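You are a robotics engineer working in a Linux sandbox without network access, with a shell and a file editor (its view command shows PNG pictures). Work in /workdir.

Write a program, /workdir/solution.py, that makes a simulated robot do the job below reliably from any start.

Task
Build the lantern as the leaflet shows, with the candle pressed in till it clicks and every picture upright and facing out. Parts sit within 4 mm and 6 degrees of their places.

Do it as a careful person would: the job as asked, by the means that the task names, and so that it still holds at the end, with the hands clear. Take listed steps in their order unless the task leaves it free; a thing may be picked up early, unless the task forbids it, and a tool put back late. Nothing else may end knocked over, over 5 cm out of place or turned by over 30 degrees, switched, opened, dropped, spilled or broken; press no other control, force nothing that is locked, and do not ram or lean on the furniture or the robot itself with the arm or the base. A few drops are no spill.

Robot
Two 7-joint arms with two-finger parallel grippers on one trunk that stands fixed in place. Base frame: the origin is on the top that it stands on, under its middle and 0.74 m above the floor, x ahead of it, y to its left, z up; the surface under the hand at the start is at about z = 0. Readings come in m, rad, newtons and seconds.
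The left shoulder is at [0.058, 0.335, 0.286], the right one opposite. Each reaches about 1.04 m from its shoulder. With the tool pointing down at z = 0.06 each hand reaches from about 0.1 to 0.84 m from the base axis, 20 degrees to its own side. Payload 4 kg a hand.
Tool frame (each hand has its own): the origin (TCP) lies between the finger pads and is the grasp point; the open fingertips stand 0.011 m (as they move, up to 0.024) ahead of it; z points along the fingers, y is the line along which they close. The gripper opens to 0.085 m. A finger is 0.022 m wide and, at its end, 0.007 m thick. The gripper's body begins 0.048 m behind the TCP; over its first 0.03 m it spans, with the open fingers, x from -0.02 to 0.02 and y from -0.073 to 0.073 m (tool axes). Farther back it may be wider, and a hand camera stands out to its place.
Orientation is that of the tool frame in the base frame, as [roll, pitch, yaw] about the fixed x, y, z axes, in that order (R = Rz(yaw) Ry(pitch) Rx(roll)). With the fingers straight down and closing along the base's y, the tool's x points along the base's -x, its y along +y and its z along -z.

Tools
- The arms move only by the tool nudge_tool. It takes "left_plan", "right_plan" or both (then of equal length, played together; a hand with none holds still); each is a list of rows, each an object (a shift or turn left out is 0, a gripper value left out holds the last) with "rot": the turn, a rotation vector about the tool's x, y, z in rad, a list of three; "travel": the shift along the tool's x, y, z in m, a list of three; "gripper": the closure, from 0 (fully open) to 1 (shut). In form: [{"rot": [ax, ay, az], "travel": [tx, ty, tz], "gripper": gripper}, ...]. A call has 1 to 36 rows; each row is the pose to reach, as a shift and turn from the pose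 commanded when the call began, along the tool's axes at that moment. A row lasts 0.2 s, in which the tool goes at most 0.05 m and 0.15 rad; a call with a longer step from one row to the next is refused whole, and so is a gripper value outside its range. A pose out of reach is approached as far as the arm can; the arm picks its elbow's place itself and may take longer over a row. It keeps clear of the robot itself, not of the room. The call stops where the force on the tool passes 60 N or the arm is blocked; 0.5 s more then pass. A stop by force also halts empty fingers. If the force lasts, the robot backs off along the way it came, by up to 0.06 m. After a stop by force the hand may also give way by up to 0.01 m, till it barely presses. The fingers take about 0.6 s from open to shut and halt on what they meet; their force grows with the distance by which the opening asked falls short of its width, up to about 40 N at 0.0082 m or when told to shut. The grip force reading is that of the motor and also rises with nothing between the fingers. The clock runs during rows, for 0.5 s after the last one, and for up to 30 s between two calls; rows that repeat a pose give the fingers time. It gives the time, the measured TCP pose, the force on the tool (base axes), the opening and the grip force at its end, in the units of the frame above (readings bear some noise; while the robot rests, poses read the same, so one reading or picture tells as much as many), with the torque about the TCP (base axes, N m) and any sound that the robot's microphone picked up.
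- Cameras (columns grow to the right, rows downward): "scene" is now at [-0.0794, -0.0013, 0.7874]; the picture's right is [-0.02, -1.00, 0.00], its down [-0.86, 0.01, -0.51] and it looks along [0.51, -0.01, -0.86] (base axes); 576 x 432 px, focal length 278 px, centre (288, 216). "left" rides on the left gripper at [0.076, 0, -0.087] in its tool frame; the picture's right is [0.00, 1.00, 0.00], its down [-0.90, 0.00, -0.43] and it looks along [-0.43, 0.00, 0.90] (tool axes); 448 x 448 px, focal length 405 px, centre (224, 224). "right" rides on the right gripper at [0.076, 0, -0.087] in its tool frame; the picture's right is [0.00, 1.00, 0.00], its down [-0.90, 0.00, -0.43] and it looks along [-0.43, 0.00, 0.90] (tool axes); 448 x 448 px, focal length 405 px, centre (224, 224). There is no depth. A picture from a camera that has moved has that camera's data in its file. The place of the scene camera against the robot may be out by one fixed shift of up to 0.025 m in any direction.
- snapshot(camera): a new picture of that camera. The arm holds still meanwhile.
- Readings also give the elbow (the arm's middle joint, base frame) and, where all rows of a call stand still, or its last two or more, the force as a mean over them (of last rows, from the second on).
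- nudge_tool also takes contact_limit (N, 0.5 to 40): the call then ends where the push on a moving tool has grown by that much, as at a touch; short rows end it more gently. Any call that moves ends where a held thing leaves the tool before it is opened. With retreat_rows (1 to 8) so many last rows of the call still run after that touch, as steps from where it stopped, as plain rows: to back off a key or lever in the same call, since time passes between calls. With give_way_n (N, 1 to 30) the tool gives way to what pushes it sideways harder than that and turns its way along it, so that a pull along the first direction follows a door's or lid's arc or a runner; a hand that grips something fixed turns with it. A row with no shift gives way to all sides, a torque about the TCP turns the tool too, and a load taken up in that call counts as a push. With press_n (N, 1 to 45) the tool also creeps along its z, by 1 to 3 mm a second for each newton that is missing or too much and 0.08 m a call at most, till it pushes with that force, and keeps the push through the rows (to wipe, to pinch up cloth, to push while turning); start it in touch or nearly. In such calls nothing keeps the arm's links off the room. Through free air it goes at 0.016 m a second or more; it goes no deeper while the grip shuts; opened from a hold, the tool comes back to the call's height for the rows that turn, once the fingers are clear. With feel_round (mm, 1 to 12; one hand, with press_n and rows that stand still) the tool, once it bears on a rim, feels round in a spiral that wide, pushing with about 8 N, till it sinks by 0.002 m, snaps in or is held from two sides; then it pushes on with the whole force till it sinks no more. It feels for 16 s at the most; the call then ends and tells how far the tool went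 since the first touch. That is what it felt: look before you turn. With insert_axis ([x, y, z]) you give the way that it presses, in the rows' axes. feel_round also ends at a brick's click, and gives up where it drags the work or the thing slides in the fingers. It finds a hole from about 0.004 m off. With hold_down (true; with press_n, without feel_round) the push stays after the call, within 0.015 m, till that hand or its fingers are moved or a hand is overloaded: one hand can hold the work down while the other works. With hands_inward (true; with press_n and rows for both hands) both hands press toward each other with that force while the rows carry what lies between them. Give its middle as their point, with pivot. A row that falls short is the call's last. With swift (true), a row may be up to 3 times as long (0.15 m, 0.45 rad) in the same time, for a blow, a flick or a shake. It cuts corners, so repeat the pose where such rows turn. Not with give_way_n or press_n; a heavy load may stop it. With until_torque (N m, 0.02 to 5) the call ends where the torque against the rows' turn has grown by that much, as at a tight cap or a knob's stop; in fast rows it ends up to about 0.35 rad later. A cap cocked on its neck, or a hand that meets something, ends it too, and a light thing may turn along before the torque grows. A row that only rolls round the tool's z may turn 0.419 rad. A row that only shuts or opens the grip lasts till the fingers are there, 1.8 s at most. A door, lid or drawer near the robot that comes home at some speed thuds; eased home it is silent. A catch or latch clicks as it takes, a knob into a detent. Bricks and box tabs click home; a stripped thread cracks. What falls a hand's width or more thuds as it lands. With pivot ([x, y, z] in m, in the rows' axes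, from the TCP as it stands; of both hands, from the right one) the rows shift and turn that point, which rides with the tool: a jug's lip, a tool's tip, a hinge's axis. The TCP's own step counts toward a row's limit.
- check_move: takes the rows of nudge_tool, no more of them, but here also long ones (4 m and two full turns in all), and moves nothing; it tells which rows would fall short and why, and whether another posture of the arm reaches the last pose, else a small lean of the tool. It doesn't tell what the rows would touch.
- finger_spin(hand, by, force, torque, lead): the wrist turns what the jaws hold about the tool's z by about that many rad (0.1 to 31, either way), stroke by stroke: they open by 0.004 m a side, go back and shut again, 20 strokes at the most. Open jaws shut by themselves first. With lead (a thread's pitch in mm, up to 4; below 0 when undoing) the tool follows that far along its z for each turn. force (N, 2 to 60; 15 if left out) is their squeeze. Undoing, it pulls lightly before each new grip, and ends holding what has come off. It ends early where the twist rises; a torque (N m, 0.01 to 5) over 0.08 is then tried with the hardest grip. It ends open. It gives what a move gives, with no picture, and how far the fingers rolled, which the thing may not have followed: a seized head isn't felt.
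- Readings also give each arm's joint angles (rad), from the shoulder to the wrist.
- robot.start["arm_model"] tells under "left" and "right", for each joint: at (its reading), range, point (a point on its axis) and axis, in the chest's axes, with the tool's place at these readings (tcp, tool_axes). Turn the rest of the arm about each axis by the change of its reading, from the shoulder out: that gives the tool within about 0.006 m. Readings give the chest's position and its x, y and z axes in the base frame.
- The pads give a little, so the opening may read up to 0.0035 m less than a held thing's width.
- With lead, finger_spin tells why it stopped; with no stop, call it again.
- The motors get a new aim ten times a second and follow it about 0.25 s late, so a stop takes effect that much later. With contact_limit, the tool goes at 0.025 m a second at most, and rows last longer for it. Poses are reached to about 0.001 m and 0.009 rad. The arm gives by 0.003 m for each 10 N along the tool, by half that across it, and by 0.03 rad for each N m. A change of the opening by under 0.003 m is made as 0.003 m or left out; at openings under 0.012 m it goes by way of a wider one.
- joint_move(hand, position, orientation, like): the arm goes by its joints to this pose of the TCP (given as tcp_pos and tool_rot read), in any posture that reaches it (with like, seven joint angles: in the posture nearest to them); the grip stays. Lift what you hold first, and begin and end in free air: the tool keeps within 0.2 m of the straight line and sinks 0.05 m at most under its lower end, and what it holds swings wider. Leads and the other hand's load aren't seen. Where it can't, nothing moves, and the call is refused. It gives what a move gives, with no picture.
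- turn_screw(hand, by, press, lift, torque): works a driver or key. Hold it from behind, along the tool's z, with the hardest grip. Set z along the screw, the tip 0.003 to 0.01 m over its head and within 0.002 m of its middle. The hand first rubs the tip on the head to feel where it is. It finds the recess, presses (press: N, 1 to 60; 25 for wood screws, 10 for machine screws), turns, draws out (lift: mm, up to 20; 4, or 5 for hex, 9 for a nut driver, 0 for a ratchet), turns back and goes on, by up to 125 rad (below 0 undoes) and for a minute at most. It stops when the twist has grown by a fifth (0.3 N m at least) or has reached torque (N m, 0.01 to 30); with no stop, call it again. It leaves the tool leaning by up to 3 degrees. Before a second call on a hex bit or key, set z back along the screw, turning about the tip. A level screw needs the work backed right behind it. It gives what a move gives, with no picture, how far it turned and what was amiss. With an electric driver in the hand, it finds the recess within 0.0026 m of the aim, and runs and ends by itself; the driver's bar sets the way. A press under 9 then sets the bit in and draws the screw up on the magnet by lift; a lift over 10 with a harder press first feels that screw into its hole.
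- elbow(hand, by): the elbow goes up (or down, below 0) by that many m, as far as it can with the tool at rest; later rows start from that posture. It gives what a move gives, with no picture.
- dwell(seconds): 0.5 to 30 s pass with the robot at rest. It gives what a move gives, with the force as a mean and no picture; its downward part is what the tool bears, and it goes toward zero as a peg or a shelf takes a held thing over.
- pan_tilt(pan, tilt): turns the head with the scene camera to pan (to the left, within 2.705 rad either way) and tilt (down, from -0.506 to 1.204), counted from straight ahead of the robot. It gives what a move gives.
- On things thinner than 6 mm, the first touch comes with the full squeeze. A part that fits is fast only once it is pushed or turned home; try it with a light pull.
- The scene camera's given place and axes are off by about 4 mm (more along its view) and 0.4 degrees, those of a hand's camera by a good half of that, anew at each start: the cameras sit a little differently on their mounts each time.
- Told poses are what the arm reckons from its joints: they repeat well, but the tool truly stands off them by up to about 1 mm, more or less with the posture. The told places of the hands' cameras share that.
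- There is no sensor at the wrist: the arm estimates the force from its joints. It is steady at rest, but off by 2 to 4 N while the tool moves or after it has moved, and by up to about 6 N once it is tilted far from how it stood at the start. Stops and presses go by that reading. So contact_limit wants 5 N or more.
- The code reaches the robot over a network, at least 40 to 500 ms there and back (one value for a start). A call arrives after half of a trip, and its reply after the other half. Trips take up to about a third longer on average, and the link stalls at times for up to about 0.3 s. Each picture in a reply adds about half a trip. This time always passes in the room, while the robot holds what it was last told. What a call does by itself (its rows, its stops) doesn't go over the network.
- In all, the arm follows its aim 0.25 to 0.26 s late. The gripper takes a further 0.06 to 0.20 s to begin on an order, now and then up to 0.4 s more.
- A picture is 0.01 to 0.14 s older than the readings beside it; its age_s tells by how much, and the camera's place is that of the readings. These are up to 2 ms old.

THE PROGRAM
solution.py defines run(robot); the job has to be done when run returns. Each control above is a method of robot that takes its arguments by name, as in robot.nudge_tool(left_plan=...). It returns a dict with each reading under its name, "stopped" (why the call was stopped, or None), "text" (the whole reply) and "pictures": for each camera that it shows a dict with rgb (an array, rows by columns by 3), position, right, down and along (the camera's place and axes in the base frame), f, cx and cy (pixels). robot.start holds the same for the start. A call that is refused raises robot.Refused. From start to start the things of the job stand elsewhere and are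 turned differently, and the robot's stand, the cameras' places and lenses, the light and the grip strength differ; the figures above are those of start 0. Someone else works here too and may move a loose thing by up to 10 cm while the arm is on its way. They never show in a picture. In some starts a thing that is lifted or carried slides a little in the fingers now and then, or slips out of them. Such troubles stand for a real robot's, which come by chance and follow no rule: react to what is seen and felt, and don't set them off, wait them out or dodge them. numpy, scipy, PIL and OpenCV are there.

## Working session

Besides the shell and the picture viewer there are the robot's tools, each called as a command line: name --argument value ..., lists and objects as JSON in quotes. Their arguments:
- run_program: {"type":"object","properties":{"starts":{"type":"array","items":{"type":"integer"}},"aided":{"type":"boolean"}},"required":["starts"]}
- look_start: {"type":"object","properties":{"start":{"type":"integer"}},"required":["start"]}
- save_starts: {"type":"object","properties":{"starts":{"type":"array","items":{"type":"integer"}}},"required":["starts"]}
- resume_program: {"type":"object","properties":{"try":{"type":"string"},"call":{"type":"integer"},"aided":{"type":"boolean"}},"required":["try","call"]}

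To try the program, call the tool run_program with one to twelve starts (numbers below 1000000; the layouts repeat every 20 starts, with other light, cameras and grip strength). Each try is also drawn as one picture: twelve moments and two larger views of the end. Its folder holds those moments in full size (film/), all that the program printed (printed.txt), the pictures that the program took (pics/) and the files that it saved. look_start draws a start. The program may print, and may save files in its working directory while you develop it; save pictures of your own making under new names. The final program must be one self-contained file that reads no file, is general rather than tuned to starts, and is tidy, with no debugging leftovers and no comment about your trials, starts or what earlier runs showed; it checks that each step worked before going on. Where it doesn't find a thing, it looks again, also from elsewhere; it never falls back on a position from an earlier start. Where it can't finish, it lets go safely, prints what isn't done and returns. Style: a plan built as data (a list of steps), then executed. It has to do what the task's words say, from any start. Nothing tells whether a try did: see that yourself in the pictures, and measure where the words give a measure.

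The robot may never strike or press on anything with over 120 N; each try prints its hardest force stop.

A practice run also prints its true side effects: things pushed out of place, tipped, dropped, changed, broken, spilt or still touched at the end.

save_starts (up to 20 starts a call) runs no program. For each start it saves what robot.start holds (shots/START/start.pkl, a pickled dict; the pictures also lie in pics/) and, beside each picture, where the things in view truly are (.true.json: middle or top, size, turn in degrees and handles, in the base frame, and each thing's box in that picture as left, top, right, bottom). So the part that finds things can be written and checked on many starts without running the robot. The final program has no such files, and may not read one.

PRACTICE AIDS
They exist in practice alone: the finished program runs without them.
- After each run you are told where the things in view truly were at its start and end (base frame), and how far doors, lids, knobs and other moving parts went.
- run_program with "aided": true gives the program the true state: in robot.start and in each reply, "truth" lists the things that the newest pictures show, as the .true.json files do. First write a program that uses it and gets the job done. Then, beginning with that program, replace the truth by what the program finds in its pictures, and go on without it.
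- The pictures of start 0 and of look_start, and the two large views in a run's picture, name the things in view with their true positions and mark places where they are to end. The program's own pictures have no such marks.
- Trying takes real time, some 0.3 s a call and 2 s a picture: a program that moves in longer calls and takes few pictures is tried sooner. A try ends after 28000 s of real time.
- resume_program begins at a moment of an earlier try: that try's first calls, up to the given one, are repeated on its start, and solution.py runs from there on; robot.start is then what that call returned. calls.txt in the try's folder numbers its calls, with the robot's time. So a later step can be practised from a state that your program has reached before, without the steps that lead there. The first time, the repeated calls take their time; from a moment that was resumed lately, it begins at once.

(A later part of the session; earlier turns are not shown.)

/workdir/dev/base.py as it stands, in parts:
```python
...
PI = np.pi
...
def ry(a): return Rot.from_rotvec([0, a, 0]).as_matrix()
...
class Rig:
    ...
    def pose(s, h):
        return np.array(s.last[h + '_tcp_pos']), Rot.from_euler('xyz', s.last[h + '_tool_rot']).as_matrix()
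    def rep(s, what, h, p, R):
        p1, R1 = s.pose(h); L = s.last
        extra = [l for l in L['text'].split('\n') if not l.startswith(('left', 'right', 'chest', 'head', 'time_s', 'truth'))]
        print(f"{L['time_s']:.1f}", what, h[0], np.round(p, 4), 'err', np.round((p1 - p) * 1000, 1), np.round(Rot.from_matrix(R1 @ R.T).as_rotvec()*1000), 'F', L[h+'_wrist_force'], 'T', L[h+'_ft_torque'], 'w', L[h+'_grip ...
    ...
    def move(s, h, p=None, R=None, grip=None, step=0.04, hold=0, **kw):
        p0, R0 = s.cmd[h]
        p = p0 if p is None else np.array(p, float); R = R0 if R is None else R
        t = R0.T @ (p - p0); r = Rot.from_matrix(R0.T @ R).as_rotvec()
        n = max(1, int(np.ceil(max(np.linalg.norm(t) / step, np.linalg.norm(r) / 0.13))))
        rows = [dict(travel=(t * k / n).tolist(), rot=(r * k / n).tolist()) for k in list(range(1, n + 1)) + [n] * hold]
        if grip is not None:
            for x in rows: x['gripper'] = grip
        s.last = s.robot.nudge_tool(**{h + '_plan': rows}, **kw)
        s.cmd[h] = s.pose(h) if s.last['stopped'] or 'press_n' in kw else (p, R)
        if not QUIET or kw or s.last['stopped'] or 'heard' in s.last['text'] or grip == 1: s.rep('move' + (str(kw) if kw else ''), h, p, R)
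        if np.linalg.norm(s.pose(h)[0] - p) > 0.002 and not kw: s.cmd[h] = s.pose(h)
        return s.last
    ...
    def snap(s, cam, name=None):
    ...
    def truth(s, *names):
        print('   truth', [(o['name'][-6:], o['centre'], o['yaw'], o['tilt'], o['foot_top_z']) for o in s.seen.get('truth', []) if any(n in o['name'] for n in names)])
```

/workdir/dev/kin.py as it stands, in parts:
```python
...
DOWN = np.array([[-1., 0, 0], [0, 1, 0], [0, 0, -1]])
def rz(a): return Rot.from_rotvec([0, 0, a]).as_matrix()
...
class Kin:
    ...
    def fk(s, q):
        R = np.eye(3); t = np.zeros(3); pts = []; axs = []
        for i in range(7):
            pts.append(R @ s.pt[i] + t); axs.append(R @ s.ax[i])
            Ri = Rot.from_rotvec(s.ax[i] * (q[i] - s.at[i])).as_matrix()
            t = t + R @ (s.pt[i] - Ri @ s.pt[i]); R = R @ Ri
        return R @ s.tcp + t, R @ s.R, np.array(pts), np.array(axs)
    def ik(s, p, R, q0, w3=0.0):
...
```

```bash
cd /workdir; cut -c1-400 runs/005_start0/printed.txt; python3 -c "
from PIL import Image
import numpy as np
def c(d,n,b,s,g=0.6):
    im=Image.open(f'runs/{d}/v_{n}.png').crop(b)
    a=(np.asarray(im)/255.)**g*255
    return Image.fromarray(a.astype('uint8')).resize((int(im.width*s),int(im.height*s)),Image.BICUBIC)
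W=Image.new('RGB',(1800,1050))
W.paste(c('003_start0','post_side',(190,130,250,210),7),(0,0))
W.paste(c('003_start0','post2',(190,140,260,240),6),(430,0))
W.paste(c('004_start0','roof_side',(90,140,360,320),3.4,0.45),(870,0))
W.paste(Image.open('runs/005_start0/v_wallr.png'),(0,615))
W.paste(Image.open('runs/005_start0/v_wall.png'),(580,615))
W.paste(Image.open('runs/005_start0/v_push2.png'),(1200,615))
W.save('tmp/z.png')
"
```

```text
3.5 jmove r [ 0.25 -0.65  0.3 ] err [-0.5  0.   0.2] [-1. -2.  1.] F [0.2, 0.6, 0.6] T [-0.18, 0.16, 0.15] w 0.0851 0.1 q [-1.04  0.17 -0.    1.7   0.    1.27  2.62] el [ 0.09 -0.39  0.7 ] 
13.1 jmove l [0.38 0.2  0.28] err [0.  0.6 0.1] [-3.  4.  2.] F [0.3, -0.8, -1.6] T [0.32, 0.1, -0.14] w 0.0851 0.0 q [ 0.33  0.13 -0.06  1.81  0.    1.2  -0.39] el [0.11 0.32 0.7 ] 
arrive cmd [0. 0. 0.] at [-0.3 -0.3  0. ] [-3.  4.  0.] tip [-0.7 -0.6  0. ] [0.85, 0.546, -0.115, 1.705, 0.072, 0.895, -0.995]
dwell cmd [0. 0. 0.] at [-0.2  0.2  0.1] [-4.  4.  0.] tip [-0.6 -0.2  0.1] [0.848, 0.545, -0.117, 1.707, 0.072, 0.894, -0.993]
dwell cmd [0. 0. 0.] at [-0.2  0.2  0.1] [-4.  4.  0.] tip [-0.6 -0.2  0.1] [0.848, 0.545, -0.117, 1.707, 0.072, 0.894, -0.993]
dwell cmd [0. 0. 0.] at [-0.2  0.2  0.1] [-4.  4.  0.] tip [-0.6 -0.2  0.1] [0.848, 0.545, -0.117, 1.707, 0.072, 0.894, -0.993]
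x cmd [0.2 0.  0. ] at [-0.2  0.2  0.1] [-4.  4.  0.] tip [-0.6 -0.2  0.1] [0.848, 0.545, -0.117, 1.707, 0.072, 0.894, -0.993]
x cmd [0.4 0.  0. ] at [0.6 0.2 0.1] [-4.  4.  2.] tip [ 0.2 -0.2  0.1] [0.846, 0.546, -0.117, 1.705, 0.072, 0.894, -0.991]
x cmd [0.6 0.  0. ] at [0.5 0.2 0.1] [-4.  4.  0.] tip [ 0.1 -0.2  0.1] [0.846, 0.546, -0.117, 1.705, 0.072, 0.894, -0.991]
x cmd [0.8 0.  0. ] at [0.6 0.2 0.1] [-4.  4.  0.] tip [ 0.2 -0.2  0.1] [0.846, 0.546, -0.117, 1.705, 0.072, 0.894, -0.991]
x cmd [1. 0. 0.] at [0.6 0.2 0.1] [-4.  4.  0.] tip [ 0.2 -0.2  0.1] [0.846, 0.546, -0.117, 1.705, 0.072, 0.894, -0.991]
x cmd [0.8 0.  0. ] at [0.6 0.2 0.1] [-4.  4.  0.] tip [ 0.2 -0.2  0.1] [0.846, 0.546, -0.117, 1.705, 0.072, 0.894, -0.991]
x cmd [0.6 0.  0. ] at [0.5 0.2 0.1] [-4.  4.  0.] tip [ 0.1 -0.2  0.1] [0.846, 0.546, -0.117, 1.705, 0.072, 0.894, -0.991]
x cmd [0.4 0.  0. ] at [0.6 0.2 0.1] [-4.  4.  0.] tip [ 0.2 -0.2  0.1] [0.846, 0.546, -0.117, 1.705, 0.072, 0.894, -0.991]
x cmd [0.2 0.  0. ] at [0.5 0.2 0.1] [-4.  4.  0.] tip [ 0.1 -0.2  0.1] [0.846, 0.546, -0.117, 1.705, 0.072, 0.894, -0.991]
x cmd [0. 0. 0.] at [-0.4  0.  -0.1] [-4.  4.  0.] tip [-0.8 -0.4 -0.1] [0.848, 0.545, -0.117, 1.707, 0.072, 0.894, -0.993]
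x cmd [0.5 0.  0. ] at [ 0.6 -0.1  0.1] [-4.  4.  2.] tip [ 0.2 -0.5  0.1] [0.846, 0.546, -0.117, 1.705, 0.072, 0.894, -0.991]
x cmd [1. 0. 0.] at [ 0.5 -0.2  0. ] [-4.  4.  0.] tip [ 0.1 -0.6  0. ] [0.846, 0.546, -0.117, 1.705, 0.072, 0.894, -0.991]
x cmd [0.5 0.  0. ] at [ 0.5 -0.2  0. ] [-4.  4.  0.] tip [ 0.1 -0.6  0. ] [0.846, 0.546, -0.117, 1.705, 0.072, 0.894, -0.991]
x cmd [0. 0. 0.] at [ 0.5 -0.2  0. ] [-4.  4.  0.] tip [ 0.1 -0.6  0. ] [0.846, 0.546, -0.117, 1.705, 0.072, 0.894, -0.991]
y cmd [0.  0.2 0. ] at [ 0.5 -0.2  0. ] [-4.  4.  0.] tip [ 0.1 -0.6  0. ] [0.846, 0.546, -0.117, 1.705, 0.072, 0.894, -0.991]
y cmd [0.  0.4 0. ] at [ 0.5 -0.2  0. ] [-4.  4.  0.] tip [ 0.1 -0.6  0. ] [0.846, 0.546, -0.117, 1.705, 0.072, 0.894, -0.991]
y cmd [0.  0.6 0. ] at [ 0.5 -0.2  0. ] [-4.  4.  0.] tip [ 0.1 -0.6  0. ] [0.846, 0.546, -0.117, 1.705, 0.072, 0.894, -0.991]
y cmd [0.  0.8 0. ] at [ 0.6  1.  -0.2] [-4.  4.  2.] tip [ 0.2  0.6 -0.2] [0.845, 0.545, -0.117, 1.709, 0.072, 0.892, -0.99]
y cmd [0. 1. 0.] at [ 0.5  0.9 -0.1] [-4.  4.  0.] tip [ 0.1  0.5 -0.1] [0.845, 0.545, -0.117, 1.709, 0.072, 0.892, -0.99]
y cmd [0.  0.8 0. ] at [ 0.5  0.9 -0.1] [-4.  4.  0.] tip [ 0.1  0.5 -0.1] [0.845, 0.545, -0.117, 1.709, 0.072, 0.892, -0.99]
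y cmd [0.  0.6 0. ] at [ 0.5  0.9 -0.1] [-4.  4.  0.] tip [ 0.1  0.5 -0.1] [0.845, 0.545, -0.117, 1.709, 0.072, 0.892, -0.99]
y cmd [0.  0.4 0. ] at [ 0.5  0.9 -0.1] [-4.  4.  0.] tip [ 0.1  0.5 -0.1] [0.845, 0.545, -0.117, 1.709, 0.072, 0.892, -0.99]
y cmd [0.  0.2 0. ] at [ 0.3 -0.2 -0.2] [-4.  4.  0.] tip [-0.1 -0.6 -0.2] [0.846, 0.546, -0.117, 1.705, 0.072, 0.894, -0.991]
y cmd [0. 0. 0.] at [ 0.4 -0.1 -0.3] [-4.  4.  0.] tip [ 0.  -0.5 -0.3] [0.846, 0.546, -0.117, 1.705, 0.072, 0.894, -0.991]
up cmd [ 0.  0. 20.] at [ 0.1  0.5 20.3] [-4.  4.  2.] tip [-0.3  0.1 20.3] [0.845, 0.515, -0.119, 1.681, 0.066, 0.949, -0.988]
down cmd [ 0.  0. 15.] at [-0.6  0.1 15.2] [-3.  4.  0.] tip [-1.  -0.2 15.2] [0.846, 0.524, -0.119, 1.688, 0.068, 0.935, -0.99]
down cmd [ 0.  0. 10.] at [-0.2  0.1  9.7] [-3.  4.  0.] tip [-0.6 -0.2  9.7] [0.846, 0.531, -0.117, 1.695, 0.068, 0.922, -0.99]
down cmd [0. 0. 5.] at [0.1 0.1 4.6] [-3.  4.  0.] tip [-0.3 -0.2  4.6] [0.848, 0.539, -0.117, 1.7, 0.07, 0.908, -0.991]
down cmd [0. 0. 0.] at [-0.2 -0.1  0. ] [-3.  4.  0.] tip [-0.6 -0.4  0. ] [0.848, 0.546, -0.115, 1.707, 0.072, 0.894, -0.991]
up cmd [ 0.  0. 20.] at [-0.2  0.2 20.2] [-4.  4.  2.] tip [-0.6 -0.2 20.2] [0.846, 0.515, -0.119, 1.682, 0.066, 0.948, -0.988]
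down cmd [ 0.  0. 15.] at [-0.2  0.1 15.1] [-3.  4.  0.] tip [-0.6 -0.2 15.1] [0.846, 0.524, -0.117, 1.686, 0.066, 0.937, -0.99]
down cmd [ 0.  0. 10.] at [-0.4  0.3 10. ] [-3.  4.  0.] tip [-0.8  0.  10. ] [0.848, 0.531, -0.117, 1.695, 0.068, 0.922, -0.99]
down cmd [0. 0. 5.] at [-0.1 -0.3  5.1] [-3.  4.  0.] tip [-0.5 -0.6  5.1] [0.848, 0.538, -0.115, 1.7, 0.07, 0.908, -0.991]
down cmd [0. 0. 0.] at [-0.3 -0.2  0.2] [-3.  4.  0.] tip [-0.7 -0.5  0.2] [0.85, 0.545, -0.115, 1.705, 0.07, 0.895, -0.991]
up cmd [ 0.  0. 20.] at [-0.3  0.1 20.7] [-4.  4.  2.] tip [-0.7 -0.3 20.7] [0.846, 0.515, -0.117, 1.681, 0.065, 0.949, -0.988]
down cmd [ 0.  0. 15.] at [-0.2  0.4 15.1] [-3.  4.  0.] tip [-0.6  0.1 15.1] [0.846, 0.522, -0.117, 1.688, 0.066, 0.935, -0.988]
down cmd [ 0.  0. 10.] at [-0.1  0.5  9.9] [-3.  4.  0.] tip [-0.5  0.2  9.9] [0.848, 0.531, -0.115, 1.695, 0.068, 0.922, -0.988]
down cmd [0. 0. 5.] at [0.2 0.1 5.1] [-4.  4.  0.] tip [-0.2 -0.3  5.1] [0.848, 0.538, -0.115, 1.7, 0.068, 0.909, -0.99]
down cmd [0. 0. 0.] at [ 0.1  0.1 -0.4] [-3.  4.  0.] tip [-0.3 -0.2 -0.4] [0.85, 0.546, -0.113, 1.705, 0.07, 0.894, -0.991]
53.7 move l [0.335 0.035 0.1  ] err [0.  0.2 0. ] [-1. -4. -0.] F [-0.6, 0.1, -2.5] T [0.07, -0.06, -0.16] w 0.0 32.0 q [ 0.74  0.51 -0.1   1.95  0.08  0.68 -0.9 ] el [0.21 0.2  0.65] 
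56.8 move{'contact_limit': 10} l [0.335 0.015 0.042] err [-0.1 12.1  0.2] [ 6. -1.  2.] F [-0.6, -1.0, -1.5] T [0.19, 0.02, -0.1] w 0.0 32.5 q [ 0.78  0.64 -0.08  1.97  0.1   0.53 -0.93] el [0.24 0.16 0.62] ["stopped in row 8 (left hand): the force on the tool changed by as much as was asked; the commanded pose now lies on the row's line, as far along as the tool got"]
   truth [('n base', [0.335, -0.048, 0.025], -90.0, 0, [0.008, 0.042]), (' board', [0.345, -0.04, 0.013], -90.0, 0, [0.0, 0.026])]
   truth [('n base', [0.335, -0.048, 0.025], -90.0, 0, [0.008, 0.042]), (' board', [0.345, -0.04, 0.013], -90.0, 0, [0.0, 0.026])]
every row is in reach dict_keys(['stopped', 'text', 'every row is in reach', 'truth', 'pictures'])
every row is in reach dict_keys(['stopped', 'text', 'every row is in reach', 'truth', 'pictures'])
```

View /workdir/tmp/z.png

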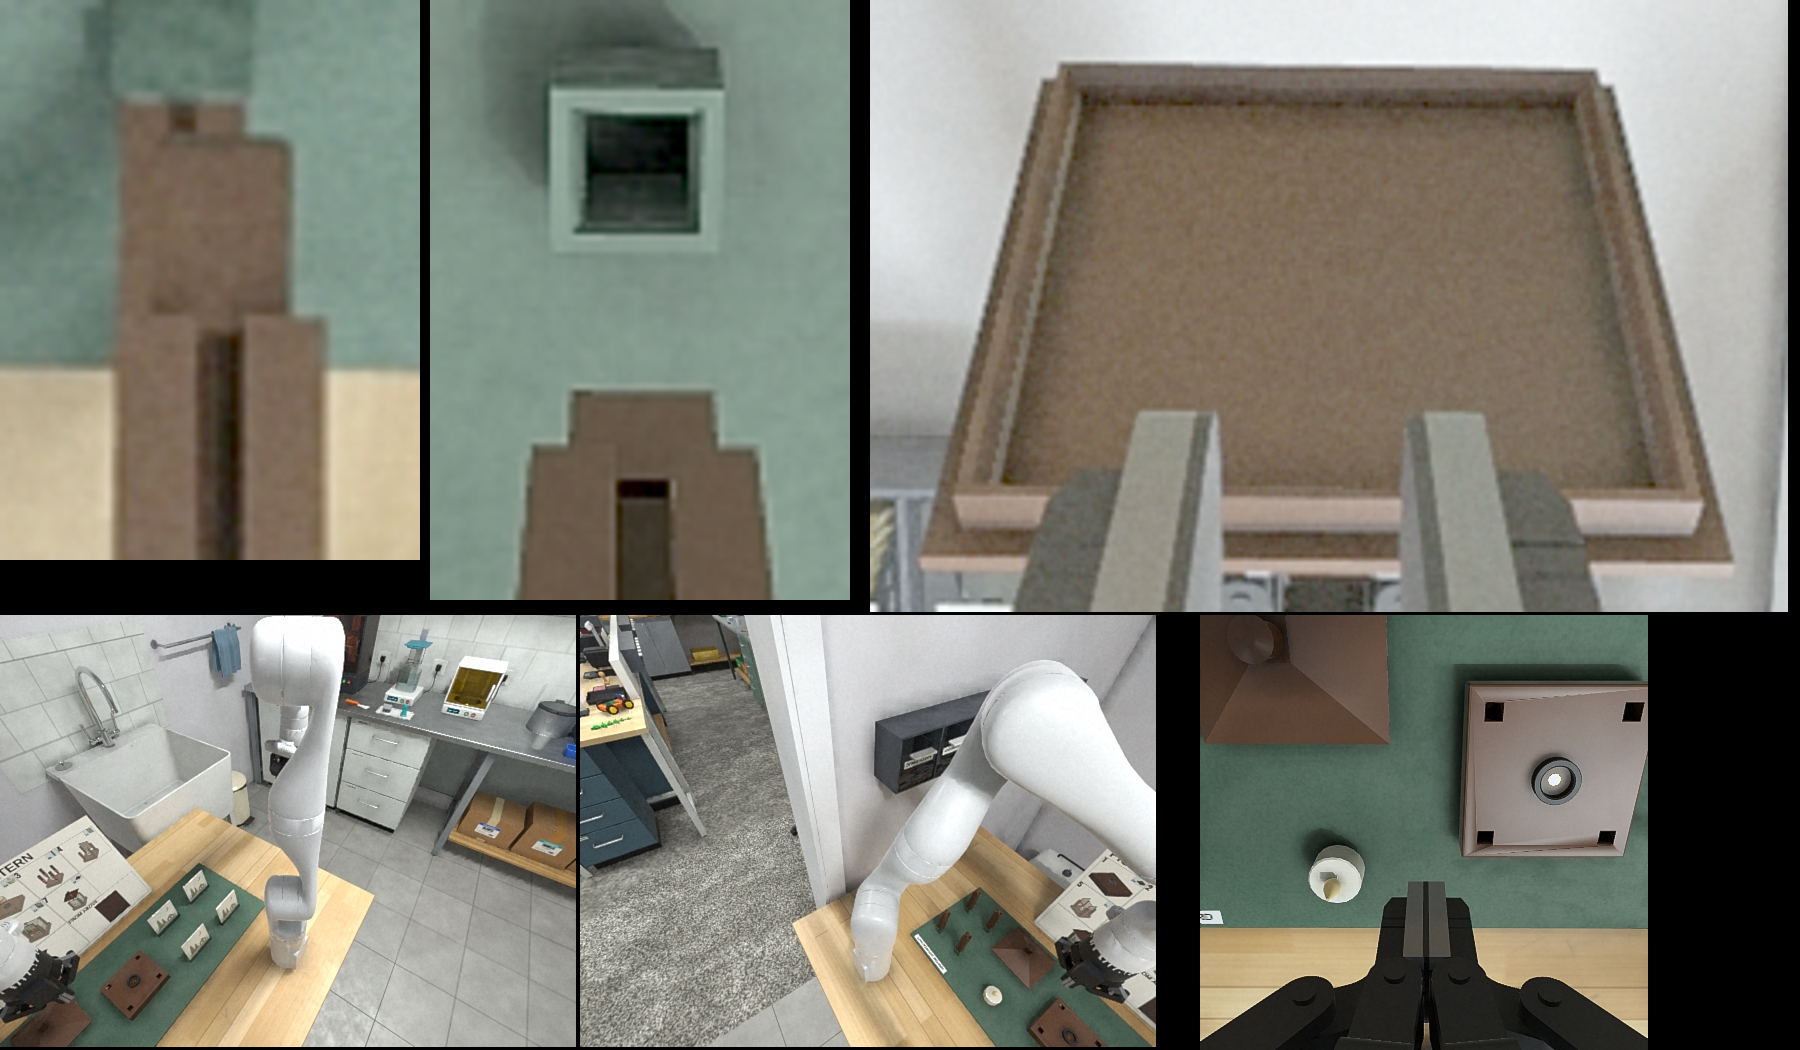

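```bash
cd /workdir/dev; cat > k2.py <<'EOF'
from kin import *
np.set_printoptions(precision=2,suppress=True,linewidth=200)
for s in [0,1,19,3,6]:
  st=pickle.load(open(f'../shots/{s}/start.pkl','rb'))
  for h,sg in [('left',1),('right',-1)]:
    K=Kin(st,h); q0=np.array(st[h+'_joint angles'])
    p=np.array([0.38,sg*0.24,0.32])
    q,e=K.ik(p,rz(sg*np.pi/2)@DOWN,[0.3,0.3,0,1.6,0,1.0,1.0])
    if abs(q0[0])<0.6 and s: continue
    print(s,h,q0,q)
    for t in np.linspace(0,1,7):
        pp,R,pts,_=K.fk(q0+(q-q0)*t); print('   ',pp,R[:,2],'elbow',pts[3],'wrist',pts[5])
EOF
python3 k2.py
```

```text
0 left [-0.29  0.43 -0.73  1.55  0.29  1.28  2.67] [0.27 0.07 0.   1.75 0.   1.33 1.3 ]
    [0.49 0.24 0.27] [-0.  0. -1.] elbow [0.22 0.39 0.67] wrist [0.49 0.24 0.58]
    [0.47 0.24 0.28] [-0.01  0.03 -1.  ] elbow [0.2  0.37 0.68] wrist [0.47 0.23 0.58]
    [0.45 0.24 0.28] [-0.02  0.06 -1.  ] elbow [0.18 0.35 0.69] wrist [0.45 0.23 0.59]
    [0.43 0.24 0.29] [-0.02  0.06 -1.  ] elbow [0.16 0.34 0.69] wrist [0.44 0.22 0.6 ]
    [0.41 0.24 0.3 ] [-0.01  0.06 -1.  ] elbow [0.14 0.33 0.7 ] wrist [0.42 0.22 0.61]
    [0.4  0.24 0.31] [-0.01  0.04 -1.  ] elbow [0.11 0.33 0.7 ] wrist [0.4  0.23 0.62]
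    [0.38 0.24 0.32] [ 0. -0. -1.] elbow [0.09 0.33 0.71] wrist [0.38 0.24 0.63]
0 right [-0.01  0.38 -0.69  1.53  0.25  1.32  2.43] [0.27 0.07 0.   1.75 0.   1.33 1.3 ]
    [ 0.44 -0.13  0.29] [ 0. -0. -1.] elbow [ 0.21 -0.34  0.68] wrist [ 0.44 -0.13  0.6 ]
    [ 0.43 -0.15  0.29] [-0.   -0.03 -1.  ] elbow [ 0.19 -0.33  0.69] wrist [ 0.43 -0.14  0.6 ]
    [ 0.42 -0.17  0.3 ] [-0.   -0.05 -1.  ] elbow [ 0.17 -0.33  0.69] wrist [ 0.42 -0.16  0.61]
    [ 0.41 -0.19  0.3 ] [-0.01 -0.05 -1.  ] elbow [ 0.15 -0.32  0.7 ] wrist [ 0.41 -0.18  0.61]
    [ 0.4  -0.21  0.31] [-0.01 -0.05 -1.  ] elbow [ 0.13 -0.32  0.7 ] wrist [ 0.4  -0.19  0.62]
    [ 0.39 -0.23  0.31] [-0.   -0.03 -1.  ] elbow [ 0.11 -0.32  0.7 ] wrist [ 0.39 -0.22  0.62]
    [ 0.38 -0.24  0.32] [ 0.  0. -1.] elbow [ 0.09 -0.33  0.71] wrist [ 0.38 -0.24  0.63]
1 left [-2.24 -0.8  -1.25  1.56 -0.78  1.8  -2.25] [ 0.27  0.06  0.    1.75 -0.    1.33  1.3 ]
    [0.44 0.32 0.33] [ 0.  0. -1.] elbow [0.24 0.08 0.57] wrist [0.44 0.32 0.64]
    [0.4  0.28 0.4 ] [ 0.15  0.04 -0.99] elbow [0.12 0.07 0.62] wrist [0.35 0.26 0.7 ]
    [0.36 0.27 0.44] [ 0.25 -0.01 -0.97] elbow [0.02 0.12 0.65] wrist [0.28 0.27 0.74]
    [0.34 0.27 0.44] [ 0.26 -0.09 -0.96] elbow [-0.03  0.2   0.68] wrist [0.26 0.3  0.74]
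    [0.35 0.28 0.42] [ 0.2  -0.14 -0.97] elbow [-0.02  0.28  0.7 ] wrist [0.29 0.32 0.72]
    [0.36 0.27 0.38] [ 0.09 -0.12 -0.99] elbow [0.02 0.33 0.71] wrist [0.34 0.31 0.68]
    [0.38 0.24 0.32] [ 0.  0. -1.] elbow [0.09 0.33 0.71] wrist [0.38 0.24 0.63]
19 left [-1.9  -0.78 -1.25  1.77 -0.73  1.65 -2.44] [0.27 0.06 0.   1.75 0.   1.33 1.3 ]
    [0.39 0.24 0.29] [-0. -0. -1.] elbow [0.15 0.04 0.58] wrist [0.39 0.24 0.6 ]
    [0.36 0.22 0.35] [ 0.13  0.   -0.99] elbow [0.04 0.07 0.62] wrist [0.32 0.22 0.66]
    [0.33 0.23 0.39] [ 0.21 -0.05 -0.98] elbow [-0.03  0.14  0.65] wrist [0.27 0.24 0.7 ]
    [0.33 0.24 0.41] [ 0.21 -0.12 -0.97] elbow [-0.05  0.22  0.68] wrist [0.26 0.28 0.71]
    [0.34 0.26 0.4 ] [ 0.16 -0.15 -0.98] elbow [-0.03  0.29  0.7 ] wrist [0.29 0.3  0.7 ]
    [0.36 0.25 0.36] [ 0.07 -0.11 -0.99] elbow [0.03 0.33 0.71] wrist [0.34 0.29 0.67]
    [0.38 0.24 0.32] [-0.  0. -1.] elbow [0.09 0.33 0.71] wrist [0.38 0.24 0.63]
3 right [ 1.97 -0.54  1.18  1.74  0.5   1.62  2.32] [ 0.27  0.07  0.    1.75 -0.    1.33  1.3 ]
    [ 0.36 -0.29  0.36] [-0. -0. -1.] elbow [ 0.15 -0.52  0.65] wrist [ 0.36 -0.29  0.67]
    [ 0.35 -0.29  0.39] [ 0.09  0.01 -1.  ] elbow [ 0.09 -0.5   0.67] wrist [ 0.32 -0.29  0.7 ]
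    [ 0.34 -0.28  0.4 ] [ 0.15 -0.01 -0.99] elbow [ 0.04 -0.46  0.68] wrist [ 0.29 -0.27  0.71]
    [ 0.34 -0.26  0.4 ] [ 0.16 -0.04 -0.99] elbow [ 0.02 -0.42  0.7 ] wrist [ 0.29 -0.25  0.7 ]
    [ 0.35 -0.25  0.38] [ 0.14 -0.06 -0.99] elbow [ 0.03 -0.37  0.7 ] wrist [ 0.31 -0.23  0.69]
    [ 0.36 -0.24  0.35] [ 0.08 -0.05 -1.  ] elbow [ 0.05 -0.34  0.71] wrist [ 0.34 -0.23  0.66]
    [ 0.38 -0.24  0.32] [-0.  0. -1.] elbow [ 0.09 -0.33  0.71] wrist [ 0.38 -0.24  0.63]
6 right [-0.64  0.57 -1.34  1.45  0.55  1.54  2.46] [ 0.27  0.07  0.    1.75 -0.    1.33  1.3 ]
    [ 0.47 -0.27  0.33] [ 0.  0. -1.] elbow [ 0.23 -0.47  0.64] wrist [ 0.47 -0.27  0.64]
    [ 0.45 -0.25  0.31] [-0.05 -0.07 -1.  ] elbow [ 0.22 -0.43  0.66] wrist [ 0.47 -0.23  0.62]
    [ 0.43 -0.25  0.3 ] [-0.08 -0.11 -0.99] elbow [ 0.21 -0.39  0.68] wrist [ 0.46 -0.21  0.61]
    [ 0.42 -0.24  0.3 ] [-0.09 -0.13 -0.99] elbow [ 0.18 -0.36  0.69] wrist [ 0.44 -0.2   0.6 ]
    [ 0.4  -0.24  0.3 ] [-0.07 -0.12 -0.99] elbow [ 0.15 -0.34  0.7 ] wrist [ 0.42 -0.21  0.61]
    [ 0.39 -0.24  0.31] [-0.04 -0.08 -1.  ] elbow [ 0.12 -0.33  0.7 ] wrist [ 0.4  -0.22  0.62]
    [ 0.38 -0.24  0.32] [ 0.  0. -1.] elbow [ 0.09 -0.33  0.71] wrist [ 0.38 -0.24  0.63]
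```

```bash
cd /workdir; cat > dev/e5.py <<'EOF'
SG = {'left': 1, 'right': -1}
PARK = {'left': np.array([0.38, 0.26, 0.30]), 'right': np.array([0.30, -0.58, 0.30])}
def posture(g, h, p, R):
    sg = SG[h]; w = p - 0.31 * R[:, 2]
    q1 = np.arctan2(0.33 - sg * w[1], w[0] - 0.06)
    yaw = np.arctan2(-R[0, 1], R[1, 1])
    q7 = (PI - sg * yaw - q1 + PI) % (2 * PI) - PI
    q, e = g.kin[h].ik(p, R, [q1, .5, 0, 1.7, 0, 0.9, q7])
    ok = e < 1e-3 and 0.3 < q[3] < 2.52 and abs(q[6]) < 2.85
    return q, ok
def jump(g, h, p, R):
    p = np.array(p, float)
    q, ok = posture(g, h, p, R)
    g.last = g.robot.joint_move(hand=h, position=p.tolist(), orientation=Rot.from_matrix(R).as_euler('xyz').tolist(), like=q.tolist())
    g.cmd[h] = (p, R)
    if g.last['stopped'] or not ok: g.rep('JUMP', h, p, R)
def carry(g, h, p, R):
    p0, R0 = g.cmd[h]
    qa, qb = posture(g, h, p0, R0)[0], posture(g, h, p, R)[0]
    turn = -SG[h] * (qb[0] + qb[6] - qa[0] - qa[6])
    n = int(abs(turn) / 2.0) + 1
    for k in range(1, n + 1):
        g.move(h, p0 + (p - p0) * k / n, R if k == n else rz(turn * k / n) @ R0, step=0.03)
        if g.last['stopped']: return False
    return True
def near(g, name, p):
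    c = [o for o in g.seen.get('truth', []) if name in o['name']]
    return min(c, key=lambda o: np.linalg.norm(np.array(o['centre'])[:2] - p[:2])) if c else None
def inhand(g, h, name, tag):
    g.snap(h, tag); p, R = g.pose(h)
    c = [o for o in g.seen.get('truth', []) if name in o['name']]
    if not c: print('   ', tag, 'not seen'); return None
    o = min(c, key=lambda o: np.linalg.norm(np.array(o['centre']) - p))
    rel = R.T @ (np.array(o['centre']) - p)
    print('   ', tag, 'rel', np.round(rel * 1000), 'tilt', o['tilt'], 'yaw', o['yaw'], 'w', g.last[h + '_grip_width'], g.last[h + '_grasp_force'])
    return o, rel
def run(robot):
    g = Rig(robot); g.seen = robot.start
    L, Rt = 'left', 'right'
    jump(g, Rt, PARK[Rt], rz(-PI / 2) @ DOWN); jump(g, L, PARK[L], rz(PI / 2) @ DOWN)
    robot.pan_tilt(pan=0.0, tilt=1.05); g.snap('scene', 'scene')
    T = g.seen['truth']
    get = lambda n: [np.array(o['centre']) for o in T if n in o['name']]
    B = get('base')[0] * [1, 1, 0]
    for h in (Rt, L):
        for k in range(4):
            R = rz(SG[h] * k * PI / 2) @ DOWN
            (jump if k == 0 else carry)(g, h, B + [0, 0, 0.16], R); g.snap(h, f'cal_{h}{k}')
        if h == Rt: jump(g, h, PARK[h], rz(-PI / 2) @ DOWN)
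    posts = sorted(get('post'), key=lambda p: (-round(p[0], 2), p[1])); panels = sorted(get('panel'), key=lambda p: (-round(p[0], 2), -p[1]))
    jobs = [('candle', get('candle')[0], (0, 0), 0.038, 0.026, 0.2)]
    jobs += [('post', p, np.array(n) * 0.0425, 0.11, 0.008, 0.6) for p, n in zip(posts, [(-1, -1), (-1, 1), (1, -1), (1, 1)])]
    jobs += [('panel', p, np.array(n) * 0.0425, 0.095, 0.026, 0.7) for p, n in zip(panels, [(1, 0), (0, 1), (0, -1), (-1, 0)])]
    jobs += [('roof', get('roof')[0], (0, 0), 0.076, 0.108, 0.4)]
    active = L; broken = False
    for i, (name, P, off, zg, rise, opening) in enumerate(jobs):
        tag = f'{i}{name}'
        P = P * [1, 1, 0]; H = B + np.r_[off, 0]
        lean = ry(0.035) if name == 'panel' else np.eye(3)
        turn = np.arctan2(-off[1], -off[0]) if name == 'panel' else 0
        if name == 'panel': cands = [(Rt, rz(-PI / 2) @ DOWN), (L, rz(PI / 2) @ DOWN)]
        else: cands = [(L, ry(t) @ rz(PI) @ DOWN) for t in (0, 0.12, 0.24)]
        for h, R in cands:
            if posture(g, h, P + [0, 0, zg], lean @ R)[1] and posture(g, h, H + [0, 0, 0.22], rz(turn) @ R)[1]: break
        print(tag, h, np.round(R[:, 2], 2), P)
        if h != active:
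            g.move(active, g.cmd[active][0] * [1, 1, 0] + [0, 0, 0.24]); jump(g, active, PARK[active], rz(SG[active] * PI / 2) @ DOWN); active = h
        jump(g, h, P + [0, 0, 0.21], R); g.move(h, grip=opening); g.snap(h, tag + '_far')
        for attempt in range(3):
            g.move(h, P + [0, 0, zg + 0.05], R); g.snap(h, tag + f'_near{attempt or ""}')
            o = near(g, name, P)
            if o and np.linalg.norm(np.array(o['centre'])[:2] - P[:2]) > 0.004:
                print('   MOVED', o); P = np.array(o['centre']) * [1, 1, 0]
            else: break
        g.move(h, P + [0.001 * (name == 'panel'), 0, zg], lean @ R, step=0.015); g.snap(h, tag + '_at')
        g.move(h, grip=0.99)
        a = inhand(g, h, name, tag + '_shut')
        g.move(h, g.cmd[h][0] + lean @ [0, 0, 0.025], step=0.01)
        zc = {'candle': 0.11, 'post': 0.235, 'panel': 0.225, 'roof': 0.215}[name]
        g.move(h, P + [0, 0, zc], R, step=0.03)
        b = inhand(g, h, name, tag + '_lift')
        E = rz(turn) @ R
        ok = g.last[h + '_grip_width'] > 0.001 and carry(g, h, H + [0, 0, zc], E)
        c = inhand(g, h, name, tag + '_over')
        ob = near(g, 'base', B)
        if ob and np.linalg.norm(np.array(ob['centre'])[:2] - B[:2]) > 0.002:
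            print('   BASE MOVED', ob); B = np.array(ob['centre']) * [1, 1, 0]; H = B + np.r_[off, 0]
        if not ok or g.last[h + '_grip_width'] < 0.001:
            print('   DROPPED'); g.last = robot.dwell(seconds=2); g.snap(h, tag + '_drop'); g.truth(name); g.snap('scene', tag + '_dropscene'); g.truth(name); broken = True
            g.cmd[h] = g.pose(h)
            continue
        depth = {'candle': 0.008, 'post': 0.018, 'panel': 0.09, 'roof': 0.008}[name]
        g.move(h, H + [0, 0, zg + rise + depth + 0.008], E, step=0.02)
        d = inhand(g, h, name, tag + '_hover')
        if d and (np.abs(d[1] - a[1]).max() > 0.0025): print('   SLID')
        g.move(h, H + [0, 0, zg + rise - 0.012], E, step=0.004, contact_limit=25 if name == 'candle' else 12)
        print('    short by', round((g.pose(h)[0][2] - zg - rise) * 1000, 1), 'snap' in g.last['text'])
        g.move(h, grip=max(opening, 0.35) if name != 'panel' else 0.8)
        g.move(h, H + [0, 0, max(0.2, zg + rise + 0.06)], E); g.snap(h, tag + '_done')
        print('    end', near(g, name, H))
    jump(g, active, PARK[active], rz(SG[active] * PI / 2) @ DOWN)
    g.snap('scene', 'end')
EOF
sed -i "s/if not QUIET or kw or s.last\['stopped'\] or 'heard' in s.last\['text'\] or grip == 1:/if not QUIET or (not kw and (s.last['stopped'] or 'heard' in s.last['text'] or np.linalg.norm(s.pose(h)[0] - p) > 0.004)):/" dev/base.py
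cat dev/base.py dev/e5.py > solution.py
```

```text
(no output)
```

run_program --starts '[1,2,3,4]' --aided true

```text
start 1: the program ran to its end; ended at 328 s after 228 calls; force stops 0; side effects: none; picture: runs/006_start1/film.png
truly, at the start (base frame, m): grooved post middle [0.275, 0.275, 0.062], turned -90.0 degrees; grooved post middle [0.275, 0.35, 0.062], turned -90.0 degrees; grooved post middle [0.395, 0.275, 0.062], turned -90.0 degrees; grooved post middle [0.395, 0.35, 0.062], turned -90.0 degrees; picture panel middle [0.266, -0.15, 0.052], turned -90.0 degrees; picture panel middle [0.267, -0.275, 0.052], turned -90.0 degrees; picture panel middle [0.396, -0.15, 0.052], turned -90.0 degrees; picture panel middle [0.397, -0.275, 0.052], turned -90.0 degrees; lantern roof middle [0.415, 0.17, 0.042], turned -90.0 degrees; electric candle middle [0.26, 0.15, 0.035], turned -90.0 degrees; lantern leaflet middle [0.633, -0.027, 0.133], turned -90.0 degrees; lantern base middle [0.335, 0.01, 0.025], turned -90.0 degrees; lantern kit board middle [0.345, 0.01, 0.013], turned -90.0 degrees
truly, at the end (base frame, m): grooved post middle [0.292, -0.032, 0.07], turned -90.0 degrees; grooved post middle [0.292, 0.053, 0.07], turned -90.0 degrees; picture panel middle [0.292, 0.011, 0.078], turned -90.0 degrees; lantern roof middle [0.335, 0.009, 0.15], turned -90.0 degrees; lantern base middle [0.335, 0.01, 0.025], turned -90.0 degrees; lantern kit board middle [0.345, 0.01, 0.013], turned -90.0 degrees; lantern leaflet middle [0.633, -0.027, 0.133], turned -90.0 degrees
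[0.016, 0.016, 0.108], 'yaw': -90.0, 'tilt': 0, 'foot_top_z': [0.016, 0.124]}
5panel right [ 0.  0. -1.] [ 0.396 -0.15   0.   ]
    5panel_shut rel [ 0.  0. 43.] tilt 2 yaw -90.0 w 0.0028 16.8
    5panel_lift rel [ 0.  0. 44.] tilt 0 yaw -90.0 w 0.0028 16.9
    5panel_over rel [-0. -0. 43.] tilt 0 yaw 90.0 w 0.0028 17.1
    5panel_hover rel [-0. -0. 44.] tilt 0 yaw 90.0 w 0.0028 16.9
    short by 0.3 False
    end {'name': 'picture panel', 'centre': [0.377, 0.01, 0.078], 'size': [0.075, 0.003, 0.088], 'yaw': 90.0, 'tilt': 0, 'foot_top_z': [0.034, 0.122]}
6panel right [ 0.  0. -1.] [ 0.397 -0.275  0.   ]
    6panel_shut rel [-0.  0. 43.] tilt 2 yaw -90.0 w 0.0028 17.0
    6panel_lift rel [-0.  0. 43.] tilt 0 yaw -90.0 w 0.0028 17.7
    6panel_over rel [-0. -1. 42.] tilt 0 yaw -180.0 w 0.0028 16.6
    6panel_hover rel [-0. -1. 43.] tilt 0 yaw -180.0 w 0.0028 17.2
    short by -0.4 False
    end {'name': 'picture panel', 'centre': [0.335, 0.053, 0.078], 'size': [0.075, 0.003, 0.088], 'yaw': -180.0, 'tilt': 0, 'foot_top_z': [0.034, 0.122]}
7panel right [ 0.  0. -1.] [ 0.266 -0.15   0.   ]
    7panel_shut rel [ 0.  0. 43.] tilt 2 yaw -90.0 w 0.0028 17.0
    7panel_lift rel [ 0.  0. 43.] tilt 0 yaw -90.0 w 0.0028 17.1
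    7panel_over rel [ 0.  0. 43.] tilt 0 yaw 0.0 w 0.0028 16.9
    7panel_hover rel [ 0.  0. 43.] tilt 0 yaw 0.0 w 0.0028 17.4
    short by -0.0 False
    end {'name': 'picture panel', 'centre': [0.335, -0.032, 0.078], 'size': [0.075, 0.003, 0.088], 'yaw': 0.0, 'tilt': 0, 'foot_top_z': [0.034, 0.122]}
8panel right [ 0.  0. -1.] [ 0.267 -0.275  0.   ]
    8panel_shut rel [ 0.  1. 43.] tilt 2 yaw -90.0 w 0.0028 17.3
    8panel_lift rel [-0.  1. 43.] tilt 0 yaw -90.0 w 0.0028 17.7
    8panel_over rel [ 1. -0. 43.] tilt 0 yaw -90.0 w 0.0028 17.1
    8panel_hover rel [ 1. -0. 43.] tilt 0 yaw -90.0 w 0.0028 17.1
    short by -0.1 False
    end {'name': 'picture panel', 'centre': [0.292, 0.011, 0.078], 'size': [0.075, 0.003, 0.088], 'yaw': -90.0, 'tilt': 0, 'foot_top_z': [0.034, 0.122]}
9roof left [ 0.  0. -1.] [0.415 0.17  0.   ]
    9roof_shut rel [ 0.  1. 34.] tilt 0 yaw -90.0 w 0.0216 21.7
    9roof_lift rel [ 1.  0. 34.] tilt 0 yaw -90.0 w 0.0216 21.5
    9roof_over rel [ 0.  0. 34.] tilt 0 yaw -90.0 w 0.0216 22.1
    9roof_hover rel [-0. -0. 34.] tilt 0 yaw -90.0 w 0.0216 21.8
    short by -0.4 False
    end {'name': 'lantern roof', 'centre': [0.335, 0.009, 0.15], 'size': [0.122, 0.122, 0.067], 'yaw': -90.0, 'tilt': 0, 'foot_top_z': [0.116, 0.183]}

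start 2: the program ran to its end; ended at 329 s after 228 calls; force stops 0; side effects: none; picture: runs/006_start2/film.png
truly, at the start (base frame, m): grooved post middle [0.225, 0.225, 0.062], turned -90.0 degrees; grooved post middle [0.225, 0.3, 0.062], turned -90.0 degrees; grooved post middle [0.345, 0.225, 0.062], turned -90.0 degrees; grooved post middle [0.345, 0.3, 0.062], turned -90.0 degrees; picture panel middle [0.216, -0.2, 0.052], turned -90.0 degrees; picture panel middle [0.216, -0.325, 0.052], turned -90.0 degrees; picture panel middle [0.346, -0.2, 0.052], turned -90.0 degrees; picture panel middle [0.346, -0.325, 0.052], turned -90.0 degrees; lantern roof middle [0.365, 0.12, 0.042], turned -90.0 degrees; electric candle middle [0.21, 0.1, 0.035], turned -90.0 degrees; lantern leaflet middle [0.583, -0.061, 0.133], turned -88.0 degrees; lantern base middle [0.285, -0.04, 0.025], turned -90.0 degrees; lantern kit board middle [0.295, -0.04, 0.013], turned -90.0 degrees
truly, at the end (base frame, m): grooved post middle [0.243, -0.082, 0.07], turned -90.0 degrees; grooved post middle [0.243, 0.002, 0.07], turned -90.0 degrees; picture panel middle [0.243, -0.041, 0.078], turned -90.0 degrees; lantern roof middle [0.285, -0.041, 0.15], turned -90.0 degrees; lantern base middle [0.285, -0.04, 0.025], turned -90.0 degrees; lantern kit board middle [0.295, -0.04, 0.013], turned -90.0 degrees; lantern leaflet middle [0.583, -0.061, 0.133], turned -88.0 degrees
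: [0.016, 0.016, 0.108], 'yaw': -90.0, 'tilt': 0, 'foot_top_z': [0.016, 0.124]}
5panel right [ 0.  0. -1.] [ 0.346 -0.2    0.   ]
    5panel_shut rel [-0.  1. 43.] tilt 2 yaw -90.0 w 0.0029 39.2
    5panel_lift rel [ 0.  1. 44.] tilt 0 yaw -90.0 w 0.0029 39.5
    5panel_over rel [ 0. -1. 43.] tilt 0 yaw 90.0 w 0.0029 39.5
    5panel_hover rel [-0. -1. 43.] tilt 0 yaw 90.0 w 0.0029 39.6
    short by 0.5 False
    end {'name': 'picture panel', 'centre': [0.327, -0.04, 0.078], 'size': [0.075, 0.003, 0.088], 'yaw': 90.0, 'tilt': 0, 'foot_top_z': [0.034, 0.122]}
6panel right [ 0.  0. -1.] [ 0.346 -0.325  0.   ]
    6panel_shut rel [-0.  0. 43.] tilt 2 yaw -90.0 w 0.0029 39.5
    6panel_lift rel [-0. -0. 43.] tilt 0 yaw -90.0 w 0.0029 39.3
    6panel_over rel [ 0.  0. 43.] tilt 0 yaw 180.0 w 0.0029 39.4
    6panel_hover rel [ 0. -0. 43.] tilt 0 yaw -180.0 w 0.0029 39.5
    short by -0.1 False
    end {'name': 'picture panel', 'centre': [0.285, 0.002, 0.078], 'size': [0.075, 0.003, 0.088], 'yaw': -180.0, 'tilt': 0, 'foot_top_z': [0.034, 0.122]}
7panel left [ 0.  0. -1.] [ 0.216 -0.2    0.   ]
    7panel_shut rel [ 0. -0. 43.] tilt 2 yaw -90.0 w 0.0029 39.6
    7panel_lift rel [ 1. -0. 44.] tilt 0 yaw -90.0 w 0.0029 39.6
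    7panel_over rel [-1.  1. 43.] tilt 0 yaw 0.0 w 0.0029 39.1
    7panel_hover rel [-0.  0. 43.] tilt 0 yaw 0.0 w 0.0029 39.5
    short by 0.2 False
    end {'name': 'picture panel', 'centre': [0.286, -0.082, 0.078], 'size': [0.075, 0.003, 0.088], 'yaw': 0.0, 'tilt': 0, 'foot_top_z': [0.034, 0.122]}
8panel left [ 0.  0. -1.] [ 0.216 -0.325  0.   ]
    8panel_shut rel [ 0. -0. 43.] tilt 2 yaw -90.0 w 0.0029 39.0
    8panel_lift rel [ 0.  0. 43.] tilt 0 yaw -90.0 w 0.0029 39.9
    8panel_over rel [-0. -0. 43.] tilt 0 yaw -90.0 w 0.0029 39.7
    8panel_hover rel [ 0. -1. 43.] tilt 0 yaw -90.0 w 0.0029 39.3
    short by 0.2 False
    end {'name': 'picture panel', 'centre': [0.243, -0.041, 0.078], 'size': [0.075, 0.003, 0.088], 'yaw': -90.0, 'tilt': 0, 'foot_top_z': [0.034, 0.122]}
9roof left [ 0.  0. -1.] [0.365 0.12  0.   ]
    9roof_shut rel [ 0. -0. 34.] tilt 0 yaw -90.0 w 0.0216 45.4
    9roof_lift rel [ 0.  0. 35.] tilt 0 yaw -90.0 w 0.0216 45.0
    9roof_over rel [ 1. -0. 35.] tilt 0 yaw -90.0 w 0.0216 44.2
    9roof_hover rel [ 0.  0. 34.] tilt 0 yaw -90.0 w 0.0216 44.7
    short by -0.1 False
    end {'name': 'lantern roof', 'centre': [0.285, -0.041, 0.15], 'size': [0.122, 0.122, 0.067], 'yaw': -90.0, 'tilt': 0, 'foot_top_z': [0.116, 0.183]}

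start 3: the program crashed; ended at 13 s after 4 calls; force stops 0; side effects: none; picture: runs/006_start3/film.png
truly, at the start (base frame, m): grooved post middle [0.275, 0.125, 0.062], turned -90.0 degrees; grooved post middle [0.275, 0.2, 0.062], turned -90.0 degrees; grooved post middle [0.395, 0.125, 0.062], turned -90.0 degrees; grooved post middle [0.395, 0.2, 0.062], turned -90.0 degrees; picture panel middle [0.266, -0.3, 0.052], turned -90.0 degrees; picture panel middle [0.266, -0.425, 0.052], turned -90.0 degrees; picture panel middle [0.396, -0.3, 0.052], turned -90.0 degrees; picture panel middle [0.396, -0.425, 0.052], turned -90.0 degrees; lantern roof middle [0.415, 0.02, 0.042], turned -90.0 degrees; electric candle middle [0.26, 0.0, 0.035], turned -90.0 degrees; lantern leaflet middle [0.638, -0.144, 0.133], turned -90.0 degrees; lantern base middle [0.335, -0.14, 0.025], turned -90.0 degrees; lantern kit board middle [0.345, -0.14, 0.013], turned -90.0 degrees
truly, at the end (base frame, m): grooved post middle [0.275, 0.125, 0.062], turned -90.0 degrees; grooved post middle [0.275, 0.2, 0.062], turned -90.0 degrees; grooved post middle [0.395, 0.125, 0.062], turned -90.0 degrees; grooved post middle [0.395, 0.2, 0.062], turned -90.0 degrees; picture panel middle [0.266, -0.3, 0.052], turned -90.0 degrees; picture panel middle [0.266, -0.425, 0.052], turned -90.0 degrees; picture panel middle [0.396, -0.3, 0.052], turned -90.0 degrees; picture panel middle [0.396, -0.425, 0.052], turned -90.0 degrees; lantern roof middle [0.415, 0.02, 0.042], turned -90.0 degrees; electric candle middle [0.26, 0.0, 0.035], turned -90.0 degrees
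Traceback (most recent call last):
  File "solution.py", line 136, in run
    B = get('base')[0] * [1, 1, 0]
        ~~~~~~~~~~~^^^
IndexError: list index out of range

start 4: the program ran to its end; ended at 317 s after 228 calls; force stops 0; side effects: none; picture: runs/006_start4/film.png
truly, at the start (base frame, m): grooved post middle [0.225, 0.225, 0.062], turned -90.0 degrees; grooved post middle [0.225, 0.3, 0.062], turned -90.0 degrees; grooved post middle [0.345, 0.225, 0.062], turned -90.0 degrees; grooved post middle [0.345, 0.3, 0.062], turned -90.0 degrees; picture panel middle [0.216, -0.2, 0.052], turned -90.0 degrees; picture panel middle [0.216, -0.325, 0.052], turned -90.0 degrees; picture panel middle [0.346, -0.2, 0.052], turned -90.0 degrees; picture panel middle [0.346, -0.325, 0.052], turned -90.0 degrees; lantern roof middle [0.365, 0.12, 0.042], turned -90.0 degrees; electric candle middle [0.21, 0.1, 0.035], turned -90.0 degrees; lantern leaflet middle [0.581, -0.07, 0.133], turned -92.0 degrees; lantern base middle [0.285, -0.04, 0.025], turned -90.0 degrees; lantern kit board middle [0.295, -0.04, 0.013], turned -90.0 degrees
truly, at the end (base frame, m): grooved post middle [0.243, -0.082, 0.07], turned -90.0 degrees; grooved post middle [0.243, 0.002, 0.07], turned -90.0 degrees; picture panel middle [0.243, -0.041, 0.078], turned -90.0 degrees; lantern roof middle [0.285, -0.04, 0.15], turned -90.0 degrees; lantern base middle [0.285, -0.04, 0.025], turned -90.0 degrees; lantern kit board middle [0.295, -0.04, 0.013], turned -90.0 degrees; lantern leaflet middle [0.581, -0.07, 0.133], turned -92.0 degrees
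: [0.016, 0.016, 0.108], 'yaw': -90.0, 'tilt': 0, 'foot_top_z': [0.016, 0.124]}
5panel right [ 0.  0. -1.] [ 0.346 -0.2    0.   ]
    5panel_shut rel [-0.  1. 43.] tilt 2 yaw -90.0 w 0.0029 37.2
    5panel_lift rel [ 0.  0. 43.] tilt 0 yaw -90.0 w 0.0029 36.5
    5panel_over rel [-1. -1. 44.] tilt 0 yaw 90.0 w 0.0029 36.2
    5panel_hover rel [ 0. -0. 43.] tilt 0 yaw 90.0 w 0.0029 37.1
    short by 0.4 False
    end {'name': 'picture panel', 'centre': [0.327, -0.04, 0.078], 'size': [0.075, 0.003, 0.088], 'yaw': 90.0, 'tilt': 0, 'foot_top_z': [0.034, 0.122]}
6panel right [ 0.  0. -1.] [ 0.346 -0.325  0.   ]
    6panel_shut rel [-0.  0. 43.] tilt 2 yaw -90.0 w 0.0029 36.9
    6panel_lift rel [-0.  0. 43.] tilt 0 yaw -90.0 w 0.0029 36.1
    6panel_over rel [-1.  0. 43.] tilt 0 yaw -180.0 w 0.0029 36.8
    6panel_hover rel [-1.  0. 43.] tilt 0 yaw 180.0 w 0.0029 37.0
    short by -0.1 False
    end {'name': 'picture panel', 'centre': [0.284, 0.003, 0.078], 'size': [0.075, 0.003, 0.088], 'yaw': 180.0, 'tilt': 0, 'foot_top_z': [0.034, 0.122]}
7panel left [ 0.  0. -1.] [ 0.216 -0.2    0.   ]
    7panel_shut rel [ 0. -0. 43.] tilt 2 yaw -90.0 w 0.0029 36.8
    7panel_lift rel [ 0.  1. 43.] tilt 0 yaw -90.0 w 0.0029 36.7
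    7panel_over rel [-0.  0. 43.] tilt 0 yaw 0.0 w 0.0029 36.4
    7panel_hover rel [-0.  1. 43.] tilt 0 yaw 0.0 w 0.0029 36.3
    short by -0.1 False
    end {'name': 'picture panel', 'centre': [0.285, -0.083, 0.078], 'size': [0.075, 0.003, 0.088], 'yaw': 0.0, 'tilt': 0, 'foot_top_z': [0.034, 0.122]}
8panel left [ 0.  0. -1.] [ 0.216 -0.325  0.   ]
    8panel_shut rel [ 0. -0. 43.] tilt 2 yaw -90.0 w 0.0029 37.4
    8panel_lift rel [ 0.  1. 44.] tilt 0 yaw -90.0 w 0.0029 36.3
    8panel_over rel [ 0.  1. 43.] tilt 0 yaw -90.0 w 0.0029 36.6
    8panel_hover rel [ 0.  0. 43.] tilt 0 yaw -90.0 w 0.0029 36.3
    short by -0.2 False
    end {'name': 'picture panel', 'centre': [0.243, -0.041, 0.078], 'size': [0.075, 0.003, 0.088], 'yaw': -90.0, 'tilt': 0, 'foot_top_z': [0.034, 0.122]}
9roof left [ 0.  0. -1.] [0.365 0.12  0.   ]
    9roof_shut rel [-0.  0. 34.] tilt 0 yaw -90.0 w 0.0216 42.1
    9roof_lift rel [-0.  0. 34.] tilt 0 yaw -90.0 w 0.0216 42.0
    9roof_over rel [ 0.  0. 34.] tilt 0 yaw -90.0 w 0.0216 41.8
    9roof_hover rel [ 0.  0. 34.] tilt 0 yaw -90.0 w 0.0216 41.6
    short by -0.1 False
    end {'name': 'lantern roof', 'centre': [0.285, -0.04, 0.15], 'size': [0.122, 0.122, 0.067], 'yaw': -90.0, 'tilt': 0, 'foot_top_z': [0.116, 0.183]}
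```

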